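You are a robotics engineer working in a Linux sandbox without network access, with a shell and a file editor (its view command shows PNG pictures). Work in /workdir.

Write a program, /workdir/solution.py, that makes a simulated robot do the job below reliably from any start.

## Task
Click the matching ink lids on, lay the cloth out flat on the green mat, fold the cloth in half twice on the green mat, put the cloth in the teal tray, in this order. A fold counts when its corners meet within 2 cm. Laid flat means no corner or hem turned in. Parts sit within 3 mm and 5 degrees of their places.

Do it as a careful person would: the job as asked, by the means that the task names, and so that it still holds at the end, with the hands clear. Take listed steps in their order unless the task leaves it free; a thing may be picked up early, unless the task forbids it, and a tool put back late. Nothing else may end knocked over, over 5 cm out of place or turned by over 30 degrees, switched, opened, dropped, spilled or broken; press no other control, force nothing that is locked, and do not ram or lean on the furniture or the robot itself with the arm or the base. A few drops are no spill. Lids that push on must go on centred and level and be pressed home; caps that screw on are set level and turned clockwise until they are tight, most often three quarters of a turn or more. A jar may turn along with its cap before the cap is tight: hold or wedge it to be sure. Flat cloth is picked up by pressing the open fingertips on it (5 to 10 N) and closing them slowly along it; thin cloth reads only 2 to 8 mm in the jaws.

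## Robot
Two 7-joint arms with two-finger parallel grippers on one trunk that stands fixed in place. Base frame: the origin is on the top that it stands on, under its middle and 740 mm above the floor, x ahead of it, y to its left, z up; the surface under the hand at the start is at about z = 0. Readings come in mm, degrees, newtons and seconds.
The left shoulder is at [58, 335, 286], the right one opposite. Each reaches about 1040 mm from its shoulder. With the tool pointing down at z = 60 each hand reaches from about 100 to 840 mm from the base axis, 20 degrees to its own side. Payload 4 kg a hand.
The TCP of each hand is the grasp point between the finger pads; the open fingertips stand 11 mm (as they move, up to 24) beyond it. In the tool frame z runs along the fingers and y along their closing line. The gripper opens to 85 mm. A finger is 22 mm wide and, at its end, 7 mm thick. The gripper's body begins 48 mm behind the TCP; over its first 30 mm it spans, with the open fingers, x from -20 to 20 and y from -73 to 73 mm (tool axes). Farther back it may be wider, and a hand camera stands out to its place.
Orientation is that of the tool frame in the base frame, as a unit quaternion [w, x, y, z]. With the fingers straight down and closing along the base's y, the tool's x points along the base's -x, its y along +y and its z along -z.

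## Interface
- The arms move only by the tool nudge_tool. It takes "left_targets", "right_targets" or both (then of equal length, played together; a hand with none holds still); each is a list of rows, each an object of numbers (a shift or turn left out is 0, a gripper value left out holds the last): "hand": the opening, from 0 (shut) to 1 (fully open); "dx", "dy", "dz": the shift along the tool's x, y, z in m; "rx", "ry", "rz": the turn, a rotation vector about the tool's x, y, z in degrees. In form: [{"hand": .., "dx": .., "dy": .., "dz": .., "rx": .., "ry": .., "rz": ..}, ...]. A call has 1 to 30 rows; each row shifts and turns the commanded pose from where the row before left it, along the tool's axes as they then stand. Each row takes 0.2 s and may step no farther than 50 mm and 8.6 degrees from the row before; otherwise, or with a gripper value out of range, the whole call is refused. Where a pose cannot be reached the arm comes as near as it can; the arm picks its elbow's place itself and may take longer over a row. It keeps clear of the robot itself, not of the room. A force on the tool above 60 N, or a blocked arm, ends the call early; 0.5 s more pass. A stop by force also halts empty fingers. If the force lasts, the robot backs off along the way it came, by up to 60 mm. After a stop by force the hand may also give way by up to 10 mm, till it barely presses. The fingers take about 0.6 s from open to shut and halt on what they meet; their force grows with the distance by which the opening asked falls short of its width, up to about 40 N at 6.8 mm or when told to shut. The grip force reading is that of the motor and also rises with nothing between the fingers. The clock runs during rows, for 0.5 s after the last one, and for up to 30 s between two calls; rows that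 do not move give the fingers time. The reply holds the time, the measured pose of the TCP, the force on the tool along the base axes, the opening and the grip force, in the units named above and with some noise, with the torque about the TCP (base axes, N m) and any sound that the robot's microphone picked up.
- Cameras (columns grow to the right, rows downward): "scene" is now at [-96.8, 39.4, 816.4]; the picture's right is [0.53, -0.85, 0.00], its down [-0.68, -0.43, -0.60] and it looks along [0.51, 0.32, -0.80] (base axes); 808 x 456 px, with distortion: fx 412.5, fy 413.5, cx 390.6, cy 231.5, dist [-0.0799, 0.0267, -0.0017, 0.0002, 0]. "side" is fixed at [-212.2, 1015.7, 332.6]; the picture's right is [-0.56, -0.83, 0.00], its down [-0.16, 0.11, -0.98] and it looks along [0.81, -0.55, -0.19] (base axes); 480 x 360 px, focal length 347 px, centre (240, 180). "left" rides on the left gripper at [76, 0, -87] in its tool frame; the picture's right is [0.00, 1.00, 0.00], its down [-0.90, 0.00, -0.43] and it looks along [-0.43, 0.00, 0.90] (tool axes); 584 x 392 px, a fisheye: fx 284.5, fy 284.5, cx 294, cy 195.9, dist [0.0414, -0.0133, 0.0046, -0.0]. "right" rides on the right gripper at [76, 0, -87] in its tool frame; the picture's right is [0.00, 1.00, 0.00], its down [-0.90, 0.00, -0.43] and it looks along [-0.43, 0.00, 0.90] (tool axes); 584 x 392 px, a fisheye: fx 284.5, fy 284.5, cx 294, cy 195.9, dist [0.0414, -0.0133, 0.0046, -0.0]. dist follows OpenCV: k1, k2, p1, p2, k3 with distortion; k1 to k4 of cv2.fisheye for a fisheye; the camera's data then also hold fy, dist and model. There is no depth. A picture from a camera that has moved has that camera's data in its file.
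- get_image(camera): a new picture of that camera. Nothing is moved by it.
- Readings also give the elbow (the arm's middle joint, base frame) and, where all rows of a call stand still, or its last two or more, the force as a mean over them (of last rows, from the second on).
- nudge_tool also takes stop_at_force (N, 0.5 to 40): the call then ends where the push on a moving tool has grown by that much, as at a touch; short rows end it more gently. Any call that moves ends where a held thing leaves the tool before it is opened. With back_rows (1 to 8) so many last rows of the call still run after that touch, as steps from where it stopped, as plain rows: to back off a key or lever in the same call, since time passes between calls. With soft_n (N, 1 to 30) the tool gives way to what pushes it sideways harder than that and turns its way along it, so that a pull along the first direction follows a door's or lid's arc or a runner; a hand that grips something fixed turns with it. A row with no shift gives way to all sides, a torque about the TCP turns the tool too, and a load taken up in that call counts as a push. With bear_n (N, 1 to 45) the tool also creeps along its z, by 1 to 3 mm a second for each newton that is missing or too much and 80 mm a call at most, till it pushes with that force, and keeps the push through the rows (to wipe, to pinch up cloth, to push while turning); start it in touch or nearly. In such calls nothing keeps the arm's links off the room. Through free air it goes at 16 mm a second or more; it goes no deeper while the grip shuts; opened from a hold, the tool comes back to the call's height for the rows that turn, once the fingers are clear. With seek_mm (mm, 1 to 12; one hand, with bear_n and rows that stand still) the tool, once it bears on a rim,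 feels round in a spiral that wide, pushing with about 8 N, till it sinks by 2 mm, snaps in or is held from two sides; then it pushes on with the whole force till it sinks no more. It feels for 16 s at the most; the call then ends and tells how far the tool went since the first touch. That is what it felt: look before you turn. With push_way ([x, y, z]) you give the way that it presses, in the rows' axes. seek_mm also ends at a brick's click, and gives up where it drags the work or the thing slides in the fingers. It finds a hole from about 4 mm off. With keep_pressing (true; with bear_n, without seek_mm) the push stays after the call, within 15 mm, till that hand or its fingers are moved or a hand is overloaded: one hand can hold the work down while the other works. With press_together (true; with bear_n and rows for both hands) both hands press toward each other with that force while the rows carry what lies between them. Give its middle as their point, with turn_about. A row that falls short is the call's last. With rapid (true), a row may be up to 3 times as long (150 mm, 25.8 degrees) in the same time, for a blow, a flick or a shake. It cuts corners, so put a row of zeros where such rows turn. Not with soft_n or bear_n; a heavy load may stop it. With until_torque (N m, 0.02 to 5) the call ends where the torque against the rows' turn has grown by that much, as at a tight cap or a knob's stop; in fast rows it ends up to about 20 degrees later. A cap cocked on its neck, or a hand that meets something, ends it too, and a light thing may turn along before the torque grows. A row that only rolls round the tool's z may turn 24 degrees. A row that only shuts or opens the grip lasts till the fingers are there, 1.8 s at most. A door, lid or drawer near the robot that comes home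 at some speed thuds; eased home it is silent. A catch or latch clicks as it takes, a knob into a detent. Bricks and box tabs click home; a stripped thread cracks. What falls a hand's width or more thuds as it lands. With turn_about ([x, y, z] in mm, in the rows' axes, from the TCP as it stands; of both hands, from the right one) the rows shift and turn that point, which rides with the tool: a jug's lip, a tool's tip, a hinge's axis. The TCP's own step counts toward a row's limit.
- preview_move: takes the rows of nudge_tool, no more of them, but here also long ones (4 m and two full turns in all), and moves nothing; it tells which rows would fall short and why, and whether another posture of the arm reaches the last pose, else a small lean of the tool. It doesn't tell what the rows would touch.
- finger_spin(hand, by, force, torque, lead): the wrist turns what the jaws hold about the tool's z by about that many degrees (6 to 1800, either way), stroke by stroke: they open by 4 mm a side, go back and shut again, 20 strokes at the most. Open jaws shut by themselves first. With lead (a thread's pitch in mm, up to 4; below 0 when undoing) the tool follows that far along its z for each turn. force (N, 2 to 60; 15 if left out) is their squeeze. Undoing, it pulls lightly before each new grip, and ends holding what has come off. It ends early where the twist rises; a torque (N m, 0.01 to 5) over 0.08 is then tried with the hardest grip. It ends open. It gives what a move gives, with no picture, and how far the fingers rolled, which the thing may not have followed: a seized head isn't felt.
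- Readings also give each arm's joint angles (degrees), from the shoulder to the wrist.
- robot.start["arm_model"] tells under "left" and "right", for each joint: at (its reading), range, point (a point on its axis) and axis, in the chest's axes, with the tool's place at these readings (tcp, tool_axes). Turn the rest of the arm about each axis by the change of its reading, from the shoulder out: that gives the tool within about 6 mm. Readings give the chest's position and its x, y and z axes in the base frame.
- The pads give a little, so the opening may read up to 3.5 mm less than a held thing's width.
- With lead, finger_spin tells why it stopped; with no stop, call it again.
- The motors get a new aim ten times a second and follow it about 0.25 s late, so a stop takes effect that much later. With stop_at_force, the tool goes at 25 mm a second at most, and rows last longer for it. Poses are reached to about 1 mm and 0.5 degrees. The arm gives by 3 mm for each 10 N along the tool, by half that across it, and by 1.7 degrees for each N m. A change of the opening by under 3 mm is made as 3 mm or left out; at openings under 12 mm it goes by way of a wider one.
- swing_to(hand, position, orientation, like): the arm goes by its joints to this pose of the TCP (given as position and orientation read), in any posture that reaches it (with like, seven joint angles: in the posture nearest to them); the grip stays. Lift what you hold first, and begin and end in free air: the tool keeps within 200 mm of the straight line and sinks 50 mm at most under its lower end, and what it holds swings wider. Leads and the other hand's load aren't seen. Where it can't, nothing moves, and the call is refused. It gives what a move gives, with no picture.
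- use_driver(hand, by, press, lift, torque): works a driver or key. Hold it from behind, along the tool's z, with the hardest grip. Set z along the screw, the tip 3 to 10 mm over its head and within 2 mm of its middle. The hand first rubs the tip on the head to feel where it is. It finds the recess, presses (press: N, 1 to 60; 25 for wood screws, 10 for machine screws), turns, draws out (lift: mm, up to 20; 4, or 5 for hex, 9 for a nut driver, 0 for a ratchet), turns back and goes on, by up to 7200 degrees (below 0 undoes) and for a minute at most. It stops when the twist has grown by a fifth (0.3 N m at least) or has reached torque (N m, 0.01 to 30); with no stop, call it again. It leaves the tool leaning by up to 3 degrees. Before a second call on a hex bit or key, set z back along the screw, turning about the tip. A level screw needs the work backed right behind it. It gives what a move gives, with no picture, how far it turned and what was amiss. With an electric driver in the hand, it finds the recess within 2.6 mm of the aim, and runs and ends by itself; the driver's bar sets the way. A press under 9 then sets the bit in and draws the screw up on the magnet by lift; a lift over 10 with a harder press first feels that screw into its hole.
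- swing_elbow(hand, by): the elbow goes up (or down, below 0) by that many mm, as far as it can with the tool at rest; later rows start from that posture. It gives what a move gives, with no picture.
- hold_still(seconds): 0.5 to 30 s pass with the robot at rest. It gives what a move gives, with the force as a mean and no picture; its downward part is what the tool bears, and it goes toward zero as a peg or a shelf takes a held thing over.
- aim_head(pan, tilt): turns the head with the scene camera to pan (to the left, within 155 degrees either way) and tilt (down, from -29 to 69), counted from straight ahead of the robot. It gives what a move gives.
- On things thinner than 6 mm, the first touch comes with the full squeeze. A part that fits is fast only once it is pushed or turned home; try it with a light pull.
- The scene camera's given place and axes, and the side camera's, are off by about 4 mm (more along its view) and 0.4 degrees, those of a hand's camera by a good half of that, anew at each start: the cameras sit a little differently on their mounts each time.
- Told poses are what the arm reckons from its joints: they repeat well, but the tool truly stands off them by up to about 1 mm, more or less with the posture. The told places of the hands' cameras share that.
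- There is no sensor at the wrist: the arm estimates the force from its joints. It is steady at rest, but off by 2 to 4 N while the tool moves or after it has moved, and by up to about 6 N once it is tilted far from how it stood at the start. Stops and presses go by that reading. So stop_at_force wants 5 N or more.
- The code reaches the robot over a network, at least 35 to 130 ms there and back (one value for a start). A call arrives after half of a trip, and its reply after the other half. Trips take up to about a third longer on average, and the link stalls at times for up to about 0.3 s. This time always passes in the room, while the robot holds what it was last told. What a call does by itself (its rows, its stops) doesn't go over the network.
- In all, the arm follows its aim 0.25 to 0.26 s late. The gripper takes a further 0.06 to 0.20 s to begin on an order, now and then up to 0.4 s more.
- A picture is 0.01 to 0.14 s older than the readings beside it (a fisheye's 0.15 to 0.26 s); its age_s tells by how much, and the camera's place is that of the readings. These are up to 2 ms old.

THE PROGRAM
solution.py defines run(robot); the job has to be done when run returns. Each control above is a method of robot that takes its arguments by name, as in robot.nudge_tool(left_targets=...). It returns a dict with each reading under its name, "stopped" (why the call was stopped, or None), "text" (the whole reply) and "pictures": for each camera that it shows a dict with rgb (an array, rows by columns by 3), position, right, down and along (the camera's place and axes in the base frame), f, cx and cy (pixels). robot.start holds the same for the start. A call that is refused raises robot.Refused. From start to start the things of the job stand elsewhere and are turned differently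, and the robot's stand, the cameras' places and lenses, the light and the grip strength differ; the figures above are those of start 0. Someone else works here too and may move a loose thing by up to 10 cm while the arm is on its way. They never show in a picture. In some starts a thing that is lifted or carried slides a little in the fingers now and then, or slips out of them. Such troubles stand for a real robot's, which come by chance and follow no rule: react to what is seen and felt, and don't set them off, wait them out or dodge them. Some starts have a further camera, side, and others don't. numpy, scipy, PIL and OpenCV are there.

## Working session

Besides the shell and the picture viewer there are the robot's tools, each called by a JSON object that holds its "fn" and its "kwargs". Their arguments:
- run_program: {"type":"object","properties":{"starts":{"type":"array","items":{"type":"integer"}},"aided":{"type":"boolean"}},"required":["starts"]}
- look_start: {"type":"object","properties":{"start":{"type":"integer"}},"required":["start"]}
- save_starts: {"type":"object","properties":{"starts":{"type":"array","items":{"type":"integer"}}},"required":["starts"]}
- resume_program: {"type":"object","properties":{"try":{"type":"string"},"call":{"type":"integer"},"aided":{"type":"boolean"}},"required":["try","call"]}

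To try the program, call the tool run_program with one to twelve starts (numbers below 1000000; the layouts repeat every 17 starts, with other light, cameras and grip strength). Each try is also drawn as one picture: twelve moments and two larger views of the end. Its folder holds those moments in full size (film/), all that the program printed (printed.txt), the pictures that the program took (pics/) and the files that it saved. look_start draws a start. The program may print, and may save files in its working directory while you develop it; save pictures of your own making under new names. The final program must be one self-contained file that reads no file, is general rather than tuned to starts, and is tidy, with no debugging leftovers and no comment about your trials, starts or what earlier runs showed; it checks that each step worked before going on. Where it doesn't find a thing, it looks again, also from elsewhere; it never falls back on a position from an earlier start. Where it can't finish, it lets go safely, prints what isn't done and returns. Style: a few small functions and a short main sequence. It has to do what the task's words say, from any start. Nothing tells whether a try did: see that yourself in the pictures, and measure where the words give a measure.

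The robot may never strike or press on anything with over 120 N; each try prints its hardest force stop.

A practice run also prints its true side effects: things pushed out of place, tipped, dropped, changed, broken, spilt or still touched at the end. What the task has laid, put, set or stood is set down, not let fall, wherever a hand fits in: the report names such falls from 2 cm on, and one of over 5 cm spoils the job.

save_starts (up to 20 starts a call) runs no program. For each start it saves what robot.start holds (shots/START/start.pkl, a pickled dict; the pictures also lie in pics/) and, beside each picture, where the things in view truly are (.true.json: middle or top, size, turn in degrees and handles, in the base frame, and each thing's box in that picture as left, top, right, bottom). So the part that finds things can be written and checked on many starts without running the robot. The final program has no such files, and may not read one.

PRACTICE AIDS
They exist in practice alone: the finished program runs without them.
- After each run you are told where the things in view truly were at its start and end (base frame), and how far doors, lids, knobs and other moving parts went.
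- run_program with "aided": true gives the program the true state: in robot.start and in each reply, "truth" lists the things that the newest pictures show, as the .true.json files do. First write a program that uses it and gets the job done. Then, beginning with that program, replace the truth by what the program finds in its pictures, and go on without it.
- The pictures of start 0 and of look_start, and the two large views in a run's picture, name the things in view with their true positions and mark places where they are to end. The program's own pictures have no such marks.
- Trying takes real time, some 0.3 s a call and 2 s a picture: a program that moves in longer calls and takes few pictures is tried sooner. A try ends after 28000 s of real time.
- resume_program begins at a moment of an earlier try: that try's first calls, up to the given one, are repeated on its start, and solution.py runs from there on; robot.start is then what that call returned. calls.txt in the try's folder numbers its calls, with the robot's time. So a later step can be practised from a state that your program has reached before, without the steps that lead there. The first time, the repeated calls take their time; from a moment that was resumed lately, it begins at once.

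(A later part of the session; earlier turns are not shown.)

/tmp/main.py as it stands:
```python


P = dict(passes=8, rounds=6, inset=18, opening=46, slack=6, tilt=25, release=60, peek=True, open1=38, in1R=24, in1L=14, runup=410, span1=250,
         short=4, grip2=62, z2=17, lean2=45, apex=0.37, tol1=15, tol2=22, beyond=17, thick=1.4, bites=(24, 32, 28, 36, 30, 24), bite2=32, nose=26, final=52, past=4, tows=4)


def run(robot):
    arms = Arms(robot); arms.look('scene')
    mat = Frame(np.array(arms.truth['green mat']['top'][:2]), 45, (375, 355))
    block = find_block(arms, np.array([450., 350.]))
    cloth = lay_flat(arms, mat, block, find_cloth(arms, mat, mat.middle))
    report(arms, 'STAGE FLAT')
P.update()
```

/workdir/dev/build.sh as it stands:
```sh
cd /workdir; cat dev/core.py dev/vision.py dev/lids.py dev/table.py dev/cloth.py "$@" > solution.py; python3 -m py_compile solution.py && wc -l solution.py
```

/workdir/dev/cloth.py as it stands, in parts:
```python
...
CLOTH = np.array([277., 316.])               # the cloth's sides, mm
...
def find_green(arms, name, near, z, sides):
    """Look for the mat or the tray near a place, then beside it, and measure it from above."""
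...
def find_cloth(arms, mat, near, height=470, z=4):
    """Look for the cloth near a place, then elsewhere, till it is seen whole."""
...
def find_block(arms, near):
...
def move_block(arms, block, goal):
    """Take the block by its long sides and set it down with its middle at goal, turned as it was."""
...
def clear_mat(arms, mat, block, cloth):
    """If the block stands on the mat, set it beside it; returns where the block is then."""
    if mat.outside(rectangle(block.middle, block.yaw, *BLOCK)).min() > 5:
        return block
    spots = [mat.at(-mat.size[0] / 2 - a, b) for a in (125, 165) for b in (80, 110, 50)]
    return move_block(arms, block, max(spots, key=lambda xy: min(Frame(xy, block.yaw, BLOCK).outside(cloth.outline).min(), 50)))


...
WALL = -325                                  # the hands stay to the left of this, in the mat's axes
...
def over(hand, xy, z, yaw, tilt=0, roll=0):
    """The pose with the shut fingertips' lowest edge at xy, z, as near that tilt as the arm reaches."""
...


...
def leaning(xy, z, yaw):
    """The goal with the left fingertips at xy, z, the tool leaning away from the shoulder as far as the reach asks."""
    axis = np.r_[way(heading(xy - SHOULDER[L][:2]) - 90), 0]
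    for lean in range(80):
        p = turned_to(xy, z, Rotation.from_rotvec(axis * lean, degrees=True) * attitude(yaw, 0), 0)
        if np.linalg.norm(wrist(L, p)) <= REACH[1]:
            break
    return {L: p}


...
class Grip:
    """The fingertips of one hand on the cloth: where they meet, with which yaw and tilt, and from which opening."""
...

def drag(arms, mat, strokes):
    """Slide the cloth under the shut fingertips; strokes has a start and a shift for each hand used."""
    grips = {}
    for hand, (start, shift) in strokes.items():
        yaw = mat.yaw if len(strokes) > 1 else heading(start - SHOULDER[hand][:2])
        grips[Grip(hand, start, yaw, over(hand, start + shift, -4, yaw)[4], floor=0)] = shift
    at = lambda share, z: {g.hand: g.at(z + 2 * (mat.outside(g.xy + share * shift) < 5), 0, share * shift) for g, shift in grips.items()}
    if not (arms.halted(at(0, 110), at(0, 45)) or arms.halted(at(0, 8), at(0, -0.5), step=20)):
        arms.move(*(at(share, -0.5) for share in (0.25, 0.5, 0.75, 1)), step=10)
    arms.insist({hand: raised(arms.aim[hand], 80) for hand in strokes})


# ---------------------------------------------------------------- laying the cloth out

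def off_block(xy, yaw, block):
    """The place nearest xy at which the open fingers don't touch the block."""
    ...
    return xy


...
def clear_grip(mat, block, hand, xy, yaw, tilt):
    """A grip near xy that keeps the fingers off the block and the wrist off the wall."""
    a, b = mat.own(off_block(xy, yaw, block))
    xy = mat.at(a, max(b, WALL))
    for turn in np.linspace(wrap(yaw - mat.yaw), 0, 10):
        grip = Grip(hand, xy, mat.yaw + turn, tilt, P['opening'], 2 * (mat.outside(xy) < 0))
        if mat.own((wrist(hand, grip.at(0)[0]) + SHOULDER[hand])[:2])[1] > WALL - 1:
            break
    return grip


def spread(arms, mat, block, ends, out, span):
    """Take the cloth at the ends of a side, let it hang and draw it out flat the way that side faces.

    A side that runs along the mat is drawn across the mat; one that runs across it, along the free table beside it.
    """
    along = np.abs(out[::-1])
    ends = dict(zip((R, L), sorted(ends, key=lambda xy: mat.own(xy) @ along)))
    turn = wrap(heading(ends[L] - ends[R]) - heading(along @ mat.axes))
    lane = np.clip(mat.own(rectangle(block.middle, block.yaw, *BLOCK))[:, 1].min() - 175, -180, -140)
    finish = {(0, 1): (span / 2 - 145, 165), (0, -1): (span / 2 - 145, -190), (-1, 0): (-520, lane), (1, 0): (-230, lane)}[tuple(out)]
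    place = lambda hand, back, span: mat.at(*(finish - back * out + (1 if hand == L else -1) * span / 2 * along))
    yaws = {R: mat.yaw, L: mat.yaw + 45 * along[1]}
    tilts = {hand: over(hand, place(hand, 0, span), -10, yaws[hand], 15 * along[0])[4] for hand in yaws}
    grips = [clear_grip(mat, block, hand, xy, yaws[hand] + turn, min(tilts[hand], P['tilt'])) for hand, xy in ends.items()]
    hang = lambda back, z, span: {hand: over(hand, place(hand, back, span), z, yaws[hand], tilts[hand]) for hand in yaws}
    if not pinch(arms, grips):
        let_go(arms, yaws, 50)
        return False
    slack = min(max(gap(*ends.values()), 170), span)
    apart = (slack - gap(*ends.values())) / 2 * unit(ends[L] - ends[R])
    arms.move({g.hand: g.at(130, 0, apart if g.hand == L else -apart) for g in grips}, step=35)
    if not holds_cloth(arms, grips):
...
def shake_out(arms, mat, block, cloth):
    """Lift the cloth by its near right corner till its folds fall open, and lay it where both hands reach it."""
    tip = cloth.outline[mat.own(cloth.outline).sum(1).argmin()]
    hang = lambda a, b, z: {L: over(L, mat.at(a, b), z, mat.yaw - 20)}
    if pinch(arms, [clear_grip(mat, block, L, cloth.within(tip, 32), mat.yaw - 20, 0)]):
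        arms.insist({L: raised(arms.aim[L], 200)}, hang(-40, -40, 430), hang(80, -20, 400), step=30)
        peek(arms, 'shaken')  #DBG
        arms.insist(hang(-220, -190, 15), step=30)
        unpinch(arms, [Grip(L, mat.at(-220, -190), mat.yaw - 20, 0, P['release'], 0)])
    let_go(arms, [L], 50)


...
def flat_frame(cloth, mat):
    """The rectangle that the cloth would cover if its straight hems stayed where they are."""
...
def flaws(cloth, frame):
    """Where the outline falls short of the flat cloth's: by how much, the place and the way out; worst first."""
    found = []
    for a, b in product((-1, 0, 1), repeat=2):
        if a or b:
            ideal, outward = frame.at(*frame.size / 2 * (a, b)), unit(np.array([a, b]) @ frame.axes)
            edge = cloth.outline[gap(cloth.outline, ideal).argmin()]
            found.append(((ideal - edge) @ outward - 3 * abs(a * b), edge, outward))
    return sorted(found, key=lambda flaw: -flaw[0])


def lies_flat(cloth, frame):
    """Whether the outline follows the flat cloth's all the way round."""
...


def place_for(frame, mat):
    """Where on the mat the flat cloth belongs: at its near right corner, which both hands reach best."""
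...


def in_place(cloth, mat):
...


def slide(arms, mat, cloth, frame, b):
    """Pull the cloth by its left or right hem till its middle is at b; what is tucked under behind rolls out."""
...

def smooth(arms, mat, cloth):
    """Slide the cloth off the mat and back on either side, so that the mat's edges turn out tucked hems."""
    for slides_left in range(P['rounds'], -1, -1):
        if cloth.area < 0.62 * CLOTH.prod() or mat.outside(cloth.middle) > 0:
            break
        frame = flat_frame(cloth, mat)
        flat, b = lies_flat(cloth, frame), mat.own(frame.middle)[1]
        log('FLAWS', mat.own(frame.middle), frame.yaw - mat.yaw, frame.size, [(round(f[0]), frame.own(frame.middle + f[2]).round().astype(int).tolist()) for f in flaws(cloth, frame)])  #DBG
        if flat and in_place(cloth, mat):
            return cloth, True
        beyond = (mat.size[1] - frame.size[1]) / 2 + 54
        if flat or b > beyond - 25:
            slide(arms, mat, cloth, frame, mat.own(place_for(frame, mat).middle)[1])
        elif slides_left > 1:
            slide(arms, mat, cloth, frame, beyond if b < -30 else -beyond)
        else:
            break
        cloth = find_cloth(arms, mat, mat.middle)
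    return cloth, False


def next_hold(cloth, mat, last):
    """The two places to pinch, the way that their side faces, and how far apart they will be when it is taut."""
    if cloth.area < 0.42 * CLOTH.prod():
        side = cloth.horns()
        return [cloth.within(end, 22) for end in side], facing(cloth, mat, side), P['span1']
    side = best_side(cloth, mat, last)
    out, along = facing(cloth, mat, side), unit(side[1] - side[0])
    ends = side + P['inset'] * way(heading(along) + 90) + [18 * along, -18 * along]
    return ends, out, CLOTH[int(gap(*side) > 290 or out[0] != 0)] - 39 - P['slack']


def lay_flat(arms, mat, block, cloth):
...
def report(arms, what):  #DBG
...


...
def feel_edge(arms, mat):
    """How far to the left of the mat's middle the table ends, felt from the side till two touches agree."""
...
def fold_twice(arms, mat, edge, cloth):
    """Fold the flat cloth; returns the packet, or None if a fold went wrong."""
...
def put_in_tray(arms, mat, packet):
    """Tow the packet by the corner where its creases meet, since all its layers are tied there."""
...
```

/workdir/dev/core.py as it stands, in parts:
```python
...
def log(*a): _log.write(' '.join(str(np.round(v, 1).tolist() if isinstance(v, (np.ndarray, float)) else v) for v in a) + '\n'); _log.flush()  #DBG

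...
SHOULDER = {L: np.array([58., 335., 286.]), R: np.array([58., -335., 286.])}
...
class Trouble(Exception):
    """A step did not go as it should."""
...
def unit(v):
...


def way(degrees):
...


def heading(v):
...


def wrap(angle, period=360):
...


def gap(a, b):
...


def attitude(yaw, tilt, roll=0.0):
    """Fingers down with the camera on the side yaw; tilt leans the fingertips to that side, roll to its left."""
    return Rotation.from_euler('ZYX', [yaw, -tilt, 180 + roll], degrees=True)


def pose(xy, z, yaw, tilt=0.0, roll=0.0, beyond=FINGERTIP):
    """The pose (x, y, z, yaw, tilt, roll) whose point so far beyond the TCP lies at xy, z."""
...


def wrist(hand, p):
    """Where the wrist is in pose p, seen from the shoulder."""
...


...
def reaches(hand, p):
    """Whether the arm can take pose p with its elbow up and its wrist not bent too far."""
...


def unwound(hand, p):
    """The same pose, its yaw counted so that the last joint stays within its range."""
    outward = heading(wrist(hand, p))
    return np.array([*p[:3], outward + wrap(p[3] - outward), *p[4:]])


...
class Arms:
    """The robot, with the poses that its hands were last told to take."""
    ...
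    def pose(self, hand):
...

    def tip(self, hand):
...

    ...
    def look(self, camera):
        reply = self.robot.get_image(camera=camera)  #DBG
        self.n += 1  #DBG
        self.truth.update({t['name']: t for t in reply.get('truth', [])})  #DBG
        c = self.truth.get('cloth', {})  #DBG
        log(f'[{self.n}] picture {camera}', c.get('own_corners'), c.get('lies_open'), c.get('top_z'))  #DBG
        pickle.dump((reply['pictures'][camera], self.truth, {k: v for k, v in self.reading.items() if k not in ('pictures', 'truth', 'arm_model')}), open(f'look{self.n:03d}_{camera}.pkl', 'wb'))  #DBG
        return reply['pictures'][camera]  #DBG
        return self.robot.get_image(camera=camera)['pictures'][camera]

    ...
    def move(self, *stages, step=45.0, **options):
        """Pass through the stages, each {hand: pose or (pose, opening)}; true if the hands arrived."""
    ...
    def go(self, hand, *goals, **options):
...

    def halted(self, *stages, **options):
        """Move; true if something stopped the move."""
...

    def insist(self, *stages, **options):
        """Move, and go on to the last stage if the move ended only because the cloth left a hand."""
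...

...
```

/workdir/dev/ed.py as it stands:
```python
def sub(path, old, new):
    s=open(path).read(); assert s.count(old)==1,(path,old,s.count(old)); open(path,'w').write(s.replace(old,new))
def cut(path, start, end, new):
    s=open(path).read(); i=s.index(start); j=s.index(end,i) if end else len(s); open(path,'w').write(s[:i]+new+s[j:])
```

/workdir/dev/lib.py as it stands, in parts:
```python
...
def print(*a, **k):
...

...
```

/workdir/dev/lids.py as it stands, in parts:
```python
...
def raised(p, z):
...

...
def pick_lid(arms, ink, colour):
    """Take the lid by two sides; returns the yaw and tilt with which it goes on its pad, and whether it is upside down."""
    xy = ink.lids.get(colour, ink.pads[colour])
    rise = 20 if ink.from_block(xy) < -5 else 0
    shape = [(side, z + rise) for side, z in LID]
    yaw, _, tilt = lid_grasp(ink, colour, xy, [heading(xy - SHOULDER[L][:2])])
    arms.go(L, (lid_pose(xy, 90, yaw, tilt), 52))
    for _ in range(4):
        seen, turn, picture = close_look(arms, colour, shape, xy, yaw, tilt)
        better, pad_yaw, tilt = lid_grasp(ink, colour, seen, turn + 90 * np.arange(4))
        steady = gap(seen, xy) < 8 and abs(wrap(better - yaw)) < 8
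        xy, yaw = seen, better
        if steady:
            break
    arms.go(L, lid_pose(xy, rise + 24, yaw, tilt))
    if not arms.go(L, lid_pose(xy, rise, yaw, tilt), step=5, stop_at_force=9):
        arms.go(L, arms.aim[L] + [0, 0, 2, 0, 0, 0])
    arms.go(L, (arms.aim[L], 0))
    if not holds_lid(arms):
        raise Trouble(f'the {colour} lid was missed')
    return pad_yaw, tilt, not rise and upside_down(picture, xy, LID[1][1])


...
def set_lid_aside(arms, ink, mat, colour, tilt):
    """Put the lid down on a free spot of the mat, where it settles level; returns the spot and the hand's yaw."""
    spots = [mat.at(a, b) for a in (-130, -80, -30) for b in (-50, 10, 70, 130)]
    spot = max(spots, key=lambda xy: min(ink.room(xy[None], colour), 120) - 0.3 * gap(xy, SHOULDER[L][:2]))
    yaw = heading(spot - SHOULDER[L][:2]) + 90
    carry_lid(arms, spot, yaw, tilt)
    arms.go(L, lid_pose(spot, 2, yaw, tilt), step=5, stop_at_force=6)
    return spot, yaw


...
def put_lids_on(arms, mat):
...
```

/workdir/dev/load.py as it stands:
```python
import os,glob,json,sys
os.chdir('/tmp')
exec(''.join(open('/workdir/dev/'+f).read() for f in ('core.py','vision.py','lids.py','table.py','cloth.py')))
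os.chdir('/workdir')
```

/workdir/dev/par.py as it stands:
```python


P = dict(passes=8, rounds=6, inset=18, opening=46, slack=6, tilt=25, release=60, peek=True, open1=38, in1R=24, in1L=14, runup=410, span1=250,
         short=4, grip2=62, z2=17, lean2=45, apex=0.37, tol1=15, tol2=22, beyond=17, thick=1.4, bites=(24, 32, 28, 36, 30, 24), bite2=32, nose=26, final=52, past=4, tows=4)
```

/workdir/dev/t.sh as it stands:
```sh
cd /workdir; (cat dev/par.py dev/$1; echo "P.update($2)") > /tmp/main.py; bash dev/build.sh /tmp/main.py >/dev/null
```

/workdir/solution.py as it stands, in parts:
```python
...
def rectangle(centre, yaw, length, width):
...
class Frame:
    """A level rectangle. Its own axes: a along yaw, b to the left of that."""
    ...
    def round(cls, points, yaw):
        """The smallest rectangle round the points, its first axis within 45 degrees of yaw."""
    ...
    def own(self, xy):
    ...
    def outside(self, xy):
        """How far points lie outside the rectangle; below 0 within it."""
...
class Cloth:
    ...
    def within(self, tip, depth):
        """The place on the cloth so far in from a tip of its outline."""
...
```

```bash
cd /workdir; grep -n "^\[1[01][0-9]\]\|PASS\|SLIDE" runs/118_start13/log.txt | sed -n '1,26p' | cut -c1-220; python3 - <<'EOF'
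import pickle,glob,cv2,numpy as np
ims=[]
for d,ns in (('118_start13',(100,118)),('118_start9',(120,139))):
    fs=[f for f in sorted(glob.glob(f'/workdir/runs/{d}/look*.pkl')) if ns[0]<=int(f.split('look')[1][:3])<=ns[1]][-4:]
    for f in fs:
        p,t,r=pickle.load(open(f,'rb')); im=cv2.resize(p['rgb'][:,:,::-1],(450,310)); b=t['ink pad block']
        cv2.putText(im,f[-16:]+str(b['middle'])+str(b.get('turn',b.get('turn_deg'))),(4,14),0,0.45,(0,0,255),1); ims.append(im)
    while len(ims)%4: ims.append(ims[0]*0)
cv2.imwrite('/tmp/a.png',np.vstack([np.hstack(ims[i:i+4]) for i in range(0,len(ims),4)]))
EOF
```

```text
94:PASS [-1.0, 0.0] [[-373.0, -153.0], [-354.0, -20.0]]
124:PASS [0.0, 1.0] [[-335.0, -81.0], [-523.0, -65.0]]
143:[100] t=185.6 r n=7 p=[456.3, 517.1, 19.3, 44.7, 53.7, 0.5] F=[-1.6, 1.9, 13.3] w=61.6 gf=0.5 l n=7 p=[611.3, 670.5, 22.1, 45.3, 16.3, 0.4] F=[0.1, -2.5, 10.6] w=60.8 gf=0.1 
144:[101] t=186.4 r n=1 p=[456.3, 517.1, 19.3, 44.7, 53.7, 0.5] F=[-1.5, 2.3, 12.9] w=61.6 gf=0.3 l n=1 p=[611.4, 670.7, 21.6, 45.4, 16.3, 0.3] F=[-0.9, -2.2, 10.9] w=62.1 gf=1.9 
145:[102] t=188.7 r n=5 p=[456.9, 512.3, 130.4, 44.7, 52.8, -0.2] F=[-1.5, 2.2, 1.6] w=59.5 gf=0.0 l n=5 p=[607.8, 669.5, 131.5, 45.3, 15.9, 0.3] F=[-1.0, -1.9, 1.0] w=60.0 gf=0.1 
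147:[103] t=193.5 l n=17 p=[592.5, 486.6, 371.9, 45.0, 9.9, -0.1] F=[-1.8, -1.6, -0.8] w=84.8 gf=0.0 r n=17 p=[329.9, -201.0, 249.4, 20.1, -0.1, -0.1] F=[1.0, -0.8, 0.1] w=85.1 gf=0.1 
149:[104] picture left [[814.0, 500.0, 3.0], [602.0, 353.0, 3.0], [441.0, 533.0, 1.0], [595.0, 706.0, 1.0]] 0.8 30.0
153:SLIDE -1 -73 [([-115.0, -71.0], [14.0, -141.0]), ([34.0, -77.0], [14.0, -136.0])]
154:[105] t=198.6 r n=17 p=[638.7, 356.2, 68.3, 44.9, 39.5, -0.3] F=[-1.4, 0.9, 2.5] w=0.0 gf=22.0 l n=17 p=[752.2, 464.2, 74.4, 45.2, 21.6, -0.3] F=[-1.2, -1.6, -0.4] w=0.0 gf=22.2 
155:[106] t=199.8 r n=3 p=[638.9, 357.3, 27.8, 44.9, 40.0, -0.2] F=[-3.4, -1.3, 8.7] w=0.0 gf=21.8 l n=3 p=[752.4, 464.6, 30.2, 45.2, 21.7, -0.3] F=[-2.1, -1.1, 2.9] w=0.0 gf=22.1 
156:[107] t=203.6 r n=16 p=[747.2, 268.2, 25.5, 45.0, 40.1, -0.1] F=[-3.0, 1.4, 6.8] w=0.0 gf=21.6 l n=16 p=[857.8, 376.7, 28.3, 45.1, 21.6, -0.2] F=[-1.6, -1.3, 1.6] w=0.0 gf=21.8 
157:[108] t=205.3 r n=2 p=[746.6, 267.2, 76.1, 44.9, 39.6, -0.2] F=[-1.0, 0.2, 2.4] w=0.0 gf=21.7 l n=2 p=[857.8, 378.0, 81.3, 45.1, 21.6, -0.4] F=[-1.5, -0.4, -0.4] w=0.0 gf=22.1 
158:[109] t=209.8 l n=15 p=[635.2, 457.4, 372.5, 44.8, 9.9, -0.0] F=[0.5, -0.3, 0.3] w=85.1 gf=0.0 r n=15 p=[329.5, -199.9, 243.6, 20.1, -0.2, -0.4] F=[0.1, -1.7, -0.2] w=85.1 gf=0.0 
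159:[110] picture left [[917.0, 417.0, 1.0], [710.0, 263.0, 9.0], [504.0, 453.0, 3.0], [692.0, 640.0, 4.0]] 0.9 20.0
163:SLIDE 1 73 [([-142.0, 70.0], [3.0, 142.0]), ([85.0, 69.0], [3.0, 143.0])]
164:[111] t=214.8 r n=17 p=[515.6, 435.0, 65.3, 45.0, 57.9, -0.4] F=[-1.7, 0.9, 2.8] w=0.0 gf=21.7 l n=17 p=[691.0, 610.2, 72.0, 44.8, -0.3, -0.2] F=[1.4, -1.9, 0.8] w=0.0 gf=22.1 
165:[112] t=216.0 r n=3 p=[514.6, 436.6, 31.0, 45.2, 56.8, -0.2] F=[-2.0, -1.7, 14.2] w=0.0 gf=21.7 l n=3 p=[691.2, 609.6, 28.3, 44.8, -0.2, -0.2] F=[-0.8, -1.6, 3.7] w=0.0 gf=21.8 
166:[113] t=219.8 r n=16 p=[419.5, 538.7, 30.4, 46.0, 56.6, -0.3] F=[2.2, -3.2, 15.2] w=0.0 gf=22.1 l n=16 p=[591.6, 713.8, 26.3, 44.8, -0.1, -0.3] F=[0.2, -0.9, 2.9] w=0.0 gf=22.2 
167:[114] t=220.8 r n=2 p=[416.3, 537.5, 75.2, 45.1, 57.5, -0.4] F=[-2.4, 1.8, 2.6] w=0.0 gf=21.9 l n=2 p=[591.3, 714.5, 80.2, 44.8, -0.2, -0.2] F=[0.0, -0.8, 0.1] w=0.0 gf=21.8 
168:[115] ELBOW right [-64.5, 24.8, 73.5] [1.4, 5.4, 89.5] [-49.5, 22.0, 85.6] [84.2, 81.3, 35.1, 33.4, 12.2, 22.5, -57.6] orque: [-0.67, 0.2, -0.56] right_grip_width: 0.0 right_finger_force: 21.6 right_joint angles: [84
169:[116] t=226.4 l n=17 p=[634.6, 458.9, 372.5, 45.2, 9.6, -0.3] F=[0.0, -2.1, 0.4] w=85.1 gf=0.1 r n=17 p=[329.0, -201.7, 243.8, 20.0, 0.2, 0.2] F=[1.2, -1.0, 0.5] w=85.1 gf=0.0 
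170:[117] picture left [[865.0, 589.0, 3.0], [732.0, 353.0, 13.0], [465.0, 497.0, 3.0], [586.0, 740.0, 1.0]] 1.0 14.0
174:SLIDE -1 -73 [([-52.0, -122.0], [-87.0, -91.0]), ([165.0, -58.0], [-78.0, -154.0])]
175:[118] t=231.7 r n=18 p=[714.7, 362.4, 65.8, 44.6, 52.8, 0.1] F=[-2.0, 1.9, 3.2] w=0.0 gf=20.2 l n=18 p=[828.9, 569.4, 74.4, 45.2, 29.0, -0.4] F=[0.9, -0.1, 0.0] w=0.0 gf=21.8 
176:[119] t=233.0 r n=3 p=[715.3, 363.2, 25.5, 44.6, 53.1, -0.1] F=[-3.1, -1.3, 8.1] w=0.0 gf=20.6 l n=3 p=[828.9, 569.0, 30.0, 45.3, 29.1, -0.3] F=[-1.4, -0.4, 2.7] w=0.0 gf=21.1 
184:SLIDE 1 1 [([-137.0, 67.0], [-3.0, 74.0]), ([91.0, 69.0], [-3.0, 72.0])]Traceback (most recent call last):
  File "<stdin>", line 7, in <module>
KeyError: 'middle'
```

View /tmp/a.png

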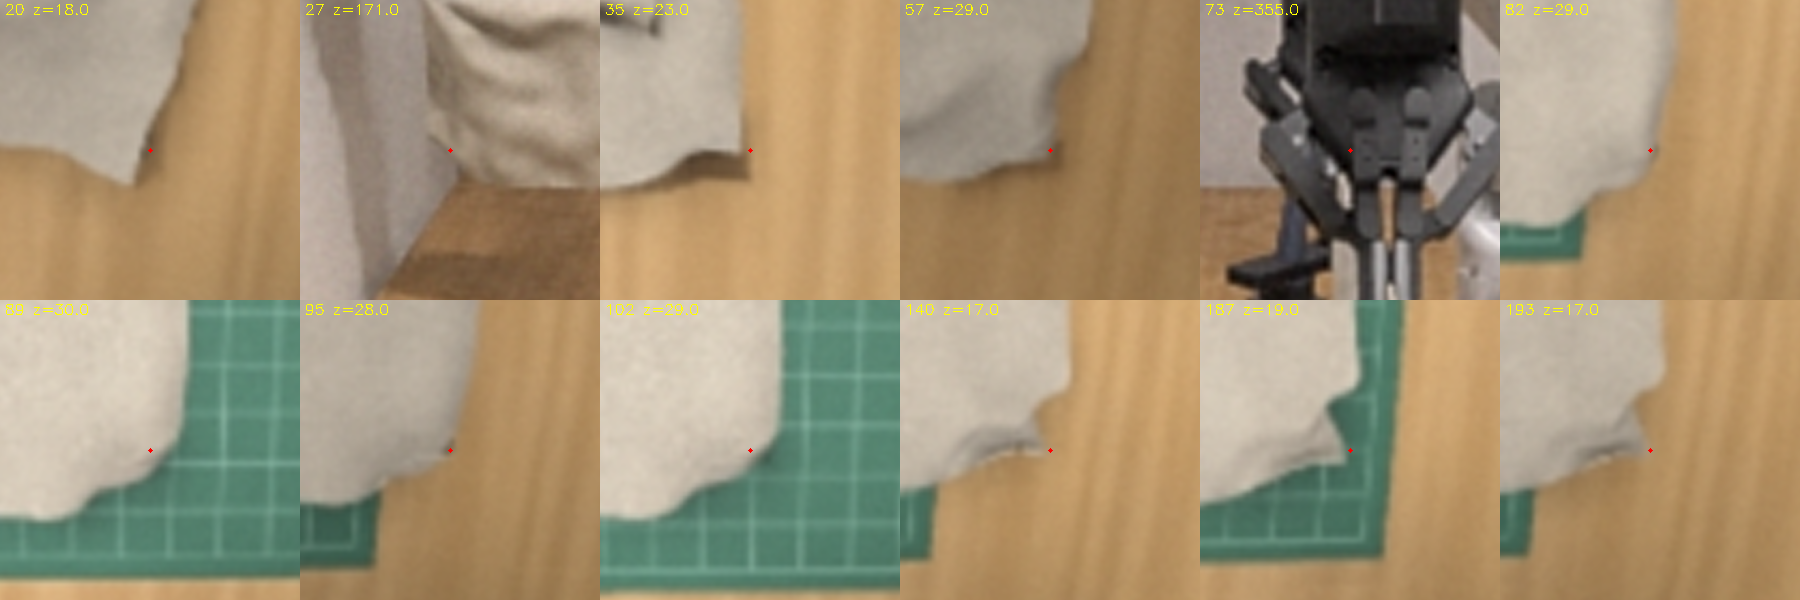

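```bash
cd /workdir; python3 - <<'EOF'
exec(open('dev/ed.py').read())
f='dev/cloth.py'
cut(f,"    grips = {}\n    for hand, (start, shift)","    arms.insist({hand: raised(arms.aim[hand], 80)","""    grips = {}
    for hand, (start, shift) in strokes.items():
        farthest = max(start, start + shift, key=lambda xy: gap(xy, SHOULDER[hand][:2]))
        yaw = outward(hand, farthest)
        grips[Grip(hand, start, yaw, over(hand, farthest, -4, yaw)[4], floor=0)] = shift
    at = lambda share, z: {g.hand: g.at(z + 2 * (mat.outside(g.xy + share * shift) < 5) - (g.hand == R), 0, share * shift)
                           for g, shift in grips.items()}
    if not (arms.halted(at(0, 110), at(0, 45)) or arms.halted(at(0, 8), at(0, -1.5), step=20)):
        arms.move(*(at(share, -1.5) for share in (0.25, 0.5, 0.75, 1)), step=10)
        log('NOTE drag', [(arms.reading[hand + '_force'][2], arms.tip(hand)[2].round(1), g.tilt) for hand, g in zip(strokes, grips)])  #DBG
""")
cut(f,'''    """A grip near xy that keeps''',"def spread(",'''    """A grip near xy that keeps the fingers off the block, the hand's body above it, and the wrist off the wall."""
    a, b = mat.own(off_block(xy, yaw, block))
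    xy = mat.at(a, max(b, WALL))
    for turn in np.linspace(0, wrap(outward(hand, xy) - yaw), 20):
        grip = Grip(hand, xy, yaw + turn, tilt, P['opening'], 2 * (mat.outside(xy) < 0))
        if mat.own((wrist(hand, grip.at(0)[0]) + SHOULDER[hand])[:2])[1] > WALL - 1 and grip.tilt < 48:
            break
    return grip


''')
sub(f,"yaws = {R: mat.yaw, L:","yaws = {R: mat.yaw + 18 * (out[1] > 0), L:")
sub(f,"grips = [clear_grip(mat, block, hand, xy, yaws[hand] + turn, min(tilts[hand], P['tilt'])) for hand, xy in ends.items()]",
      "grips = [clear_grip(mat, block, hand, xy, (yaws[L] if hand == L else mat.yaw) + turn, min(tilts[hand], P['tilt'])) for hand, xy in ends.items()]")
sub(f,"cloth.within(tip, 32)","cloth.within(tip, 55)")
sub(f,"heading(xy - SHOULDER[L][:2]) - 90","outward(L, xy) - 90")
cut(f,"def smooth(","def next_hold",'''def brush(arms, cloth, frame):
    """Stroke outwards, just above the flat cloth, over each corner that may be standing up."""
    for corner in rectangle(frame.middle, frame.yaw, *frame.size):
        if gap(cloth.outline, corner).min() > 14:
            log('BRUSH', frame.own(corner))  #DBG
            at = lambda far, z: (over(L, corner + far * unit(corner - frame.middle), z, outward(L, corner)), 0)
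            arms.go(L, at(-65, 90), at(-65, 35))
            arms.go(L, at(-65, 7), at(10, 7), at(10, 70), step=12)


def smooth(arms, mat, cloth):
    """Slide the cloth off the mat and back on either side, so that the mat's edges turn out tucked hems."""
    for done in range(P['rounds'] + 1):
        if cloth.area < 0.62 * CLOTH.prod() or mat.outside(cloth.middle) > 0:
            break
        frame = flat_frame(cloth, mat)
        flat, b = lies_flat(cloth, frame), mat.own(frame.middle)[1]
        log('FLAWS', mat.own(frame.middle), frame.yaw - mat.yaw, frame.size, [(round(f[0]), frame.own(frame.middle + f[2]).round().astype(int).tolist()) for f in flaws(cloth, frame)])  #DBG
        if flat and in_place(cloth, mat):
            return cloth, True
        beyond = (mat.size[1] - frame.size[1]) / 2 + 54
        if done == 4 and not flat:
            brush(arms, cloth, frame)
        elif flat or b > beyond - 25:
            slide(arms, mat, cloth, frame, mat.own(place_for(frame, mat).middle)[1])
        elif done < P['rounds'] - 1:
            slide(arms, mat, cloth, frame, beyond if b < -30 else -beyond)
        else:
            break
        cloth = find_cloth(arms, mat, mat.middle)
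    return cloth, False


''')
sub(f,"ideal, outward = frame.at(*frame.size / 2 * (a, b)), unit(np.array([a, b]) @ frame.axes)","ideal, out = frame.at(*frame.size / 2 * (a, b)), unit(np.array([a, b]) @ frame.axes)")
sub(f,"found.append(((ideal - edge) @ outward - 3 * abs(a * b), edge, outward))","found.append(((ideal - edge) @ out - 3 * abs(a * b), edge, out))")
f='dev/core.py'
sub(f,"def attitude(yaw",'''def outward(hand, xy):
    return heading(xy - SHOULDER[hand][:2])


def attitude(yaw''')
sub(f,'''    outward = heading(wrist(hand, p))
    return np.array([*p[:3], outward + wrap(p[3] - outward), *p[4:]])''','''    middle = heading(wrist(hand, p))
    return np.array([*p[:3], middle + wrap(p[3] - middle), *p[4:]])''')
sub(f,"        self.n += 1  #DBG\n        r = self.reading  #DBG\n","        self.n += 1  #DBG\n        r = self.reading  #DBG\n        if r['time_s'] > P.get('cap', 1e9): log('FAILED time cap'); raise SystemExit  #DBG\n")
f='dev/lids.py'
sub(f,"[heading(xy - SHOULDER[L][:2])]","[outward(L, xy)]")
sub(f,"heading(spot - SHOULDER[L][:2]) + 90","outward(L, spot) + 90")
sub('dev/par.py','rounds=6','rounds=7')
EOF
cat > dev/m3.py <<'EOF'


# ---------------------------------------------------------------- the job

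def run(robot):
    arms = Arms(robot)
    pick = lambda *v: v[arms.rng.integers(len(v))]
    P.update(flip=pick(False, False, True), grip2=pick(56, 62))
    log('PARAM', P['flip'], P['grip2'])
    try:
        mat = find_green(arms, 'mat', way(45) * 850, 2, (300, 460))
        ink = put_lids_on(arms, mat)
        log('STAGE LIDS', arms.reading['time_s'])
        edge = feel_edge(arms, mat)
        home = find_block(arms, ink.middle)
        cloth = find_cloth(arms, mat, mat.at(-300, -130), 430, 8)
        block = clear_mat(arms, mat, home, cloth)
        for _ in range(3):
            cloth = lay_flat(arms, mat, block, cloth)
            report(arms, 'STAGE FLAT')
            packet = fold_twice(arms, mat, edge, cloth)
            if packet:
                break
            cloth = find_cloth(arms, mat, mat.middle)
        else:
            raise Trouble('the cloth is not folded')
        put_in_tray(arms, mat, packet)
        block = find_block(arms, block.middle)
        if gap(block.middle, home.middle) > 30:
            move_block(arms, block, home.middle)
        log('STAGE DONE', arms.reading['time_s'])
    except Trouble as t:
        log('FAILED', t, arms.reading['time_s'])
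EOF
bash dev/t.sh m3.py "cap=700"; python3 -m pyflakes solution.py 2>/dev/null | head; python3 - <<'EOF'
exec(open('/workdir/dev/load.py').read())
P=dict(opening=46)
for m in ((677,500),(641,535),(641,464)):
    mat=Frame(m,45,(375,355))
    print([ (over(R,mat.at(-145,165),-10,45+t)[4]) for t in (0,10,18,25)], [over(R,mat.at(-140,b),-4,outward(R,mat.at(-140,b)))[4] for b in (-220,0,212)])
    for a,b in ((-130,130),(-30,130),(-30,-50),(-130,-50)):
        s=mat.at(a,b); y=outward(L,s)+90; print((a,b),[reaches(L,pose(s,14,y,t,beyond=19)) for t in (-35,0,55)],end=' ')
    print()
EOF
```

```text
[np.float64(46.0), np.float64(43.0), np.float64(42.0), np.float64(42.0)] [np.float64(31.0), np.float64(33.0), np.float64(47.0)]
(-130, 130) [np.True_, np.True_, np.True_] (-30, 130) [np.True_, np.True_, np.True_] (-30, -50) [np.True_, np.True_, np.True_] (-130, -50) [np.True_, np.True_, np.True_] 
[np.float64(55.0), np.float64(48.0), np.float64(46.0), np.float64(46.0)] [np.float64(31.0), np.float64(35.0), np.float64(53.0)]
(-130, 130) [np.True_, np.True_, np.True_] (-30, 130) [np.True_, np.True_, np.True_] (-30, -50) [np.True_, np.True_, np.True_] (-130, -50) [np.True_, np.True_, np.True_] 
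[np.float64(34.0), np.float64(32.0), np.float64(31.0), np.float64(31.0)] [np.float64(22.0), np.float64(24.0), np.float64(36.0)]
(-130, 130) [np.True_, np.True_, np.True_] (-30, 130) [np.True_, np.True_, np.True_] (-30, -50) [np.True_, np.True_, np.True_] (-130, -50) [np.True_, np.True_, np.True_] 
```

```bash
cd /workdir; python3 - <<'EOF'
exec(open('dev/ed.py').read())
f='dev/cloth.py'
cut(f,"def drag(arms","    if not (arms.halted(at(0, 110)",'''def drag(arms, mat, strokes):
    """Slide the cloth under the shut fingertips, held as upright as the reach allows; each stroke is a start and a shift."""
    def at(share, z):
        places = {hand: start + share * shift for hand, (start, shift) in strokes.items()}
        return {hand: (over(hand, xy, z + 2 * (mat.outside(xy) < 5) - (hand == R), outward(hand, xy)), 0) for hand, xy in places.items()}

''')
sub(f,"arms.tip(hand)[2].round(1), g.tilt) for hand, g in zip(strokes, grips)])","arms.aim[hand][4].round()) for hand in strokes])")
EOF
bash dev/t.sh m3.py "cap=700"; python3 - <<'EOF'
exec(open('/workdir/dev/load.py').read())
for s in range(17):
    t={}
    for f in glob.glob(f'/workdir/shots/{s}/**/*.true.json',recursive=True):
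        j=json.load(open(f)); j=j if isinstance(j,list) else j.get('things',j)
        t.update({x['name']:x for x in j})
    m=Frame(t['green mat']['top'][:2],45,(380,360)); b=t['ink pad block']
    c=b.get('centre') or b.get('middle'); y=[v for k,v in b.items() if 'turn' in k][0]
    r=m.own(rectangle(np.array(c[:2]),y,190,56))
    print(s,m.middle,'block',m.own(np.array(c[:2])).round(),round(wrap(y-45,180)),'far',r[r[:,0].argmax()].round())
EOF
```

```text
Traceback (most recent call last):
  File "<stdin>", line 8, in <module>
IndexError: list index out of range
```

```bash
cd /workdir; python3 - <<'EOF'
exec(open('/workdir/dev/load.py').read())
for s in range(17):
    t={}
    for f in glob.glob(f'/workdir/shots/{s}/**/*.true.json',recursive=True):
        j=json.load(open(f)); j=j if isinstance(j,list) else j.get('things',j)
        t.update({x['name']:x for x in j})
    m=Frame(t['green mat']['top'][:2],45,(380,360)); b=t['ink pad block']
    if s==0: print(b)
    c=b.get('centre') or b.get('middle'); y=[v for k,v in b.items() if 'turn' in k or 'yaw' in k][0]
    r=m.own(rectangle(np.array(c[:2]),y,190,56))
    print(s,m.middle,'block',m.own(np.array(c[:2])).round(),round(wrap(y-45,180)),'far',r[r[:,0].argmax()].round())
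EOF
```

```text
{'name': 'ink pad block', 'centre': [408.0, 327.0, 13.0], 'size': [190.0, 56.0, 25.0], 'yaw': -143.0, 'tilt': 0, 'foot_top_z': [0.0, 25.0], 'box': [91, 70, 200, 192]}
0 [677. 500.] block [-313.   68.] -8 far [-215.   82.]
1 [677. 500.] block [-351.   93.] 7 far [-254.   76.]
2 [641. 535.] block [-223.   49.] -16 far [-124.   50.]
3 [641. 535.] block [-317.   86.] 1 far [-222.   59.]
4 [677. 500.] block [-338.   48.] -2 far [-242.   73.]
5 [677. 500.] block [-317.   47.] -1 far [-222.   74.]
6 [677. 500.] block [-316.   45.] 3 far [-220.   22.]
7 [677. 500.] block [-316.   56.] 9 far [-218.   43.]
8 [677. 500.] block [-324.   44.] 2 far [-228.   19.]
9 [677. 500.] block [-206.   42.] 21 far [-107.   50.]
10 [677. 500.] block [-202.   30.] -17 far [-102.   29.]
11 [641. 464.] block [-333.   46.] 0 far [-238.   18.]
12 [677. 500.] block [-317.   78.] -5 far [-220.   98.]
13 [677. 500.] block [-344.   69.] -6 far [-246.   87.]
14 [606. 500.] block [-369.   48.] 5 far [-272.   28.]
15 [641. 464.] block [-306.   64.] 4 far [-209.   43.]
16 [641. 535.] block [-276.   55.] 4 far [-179.   34.]
```

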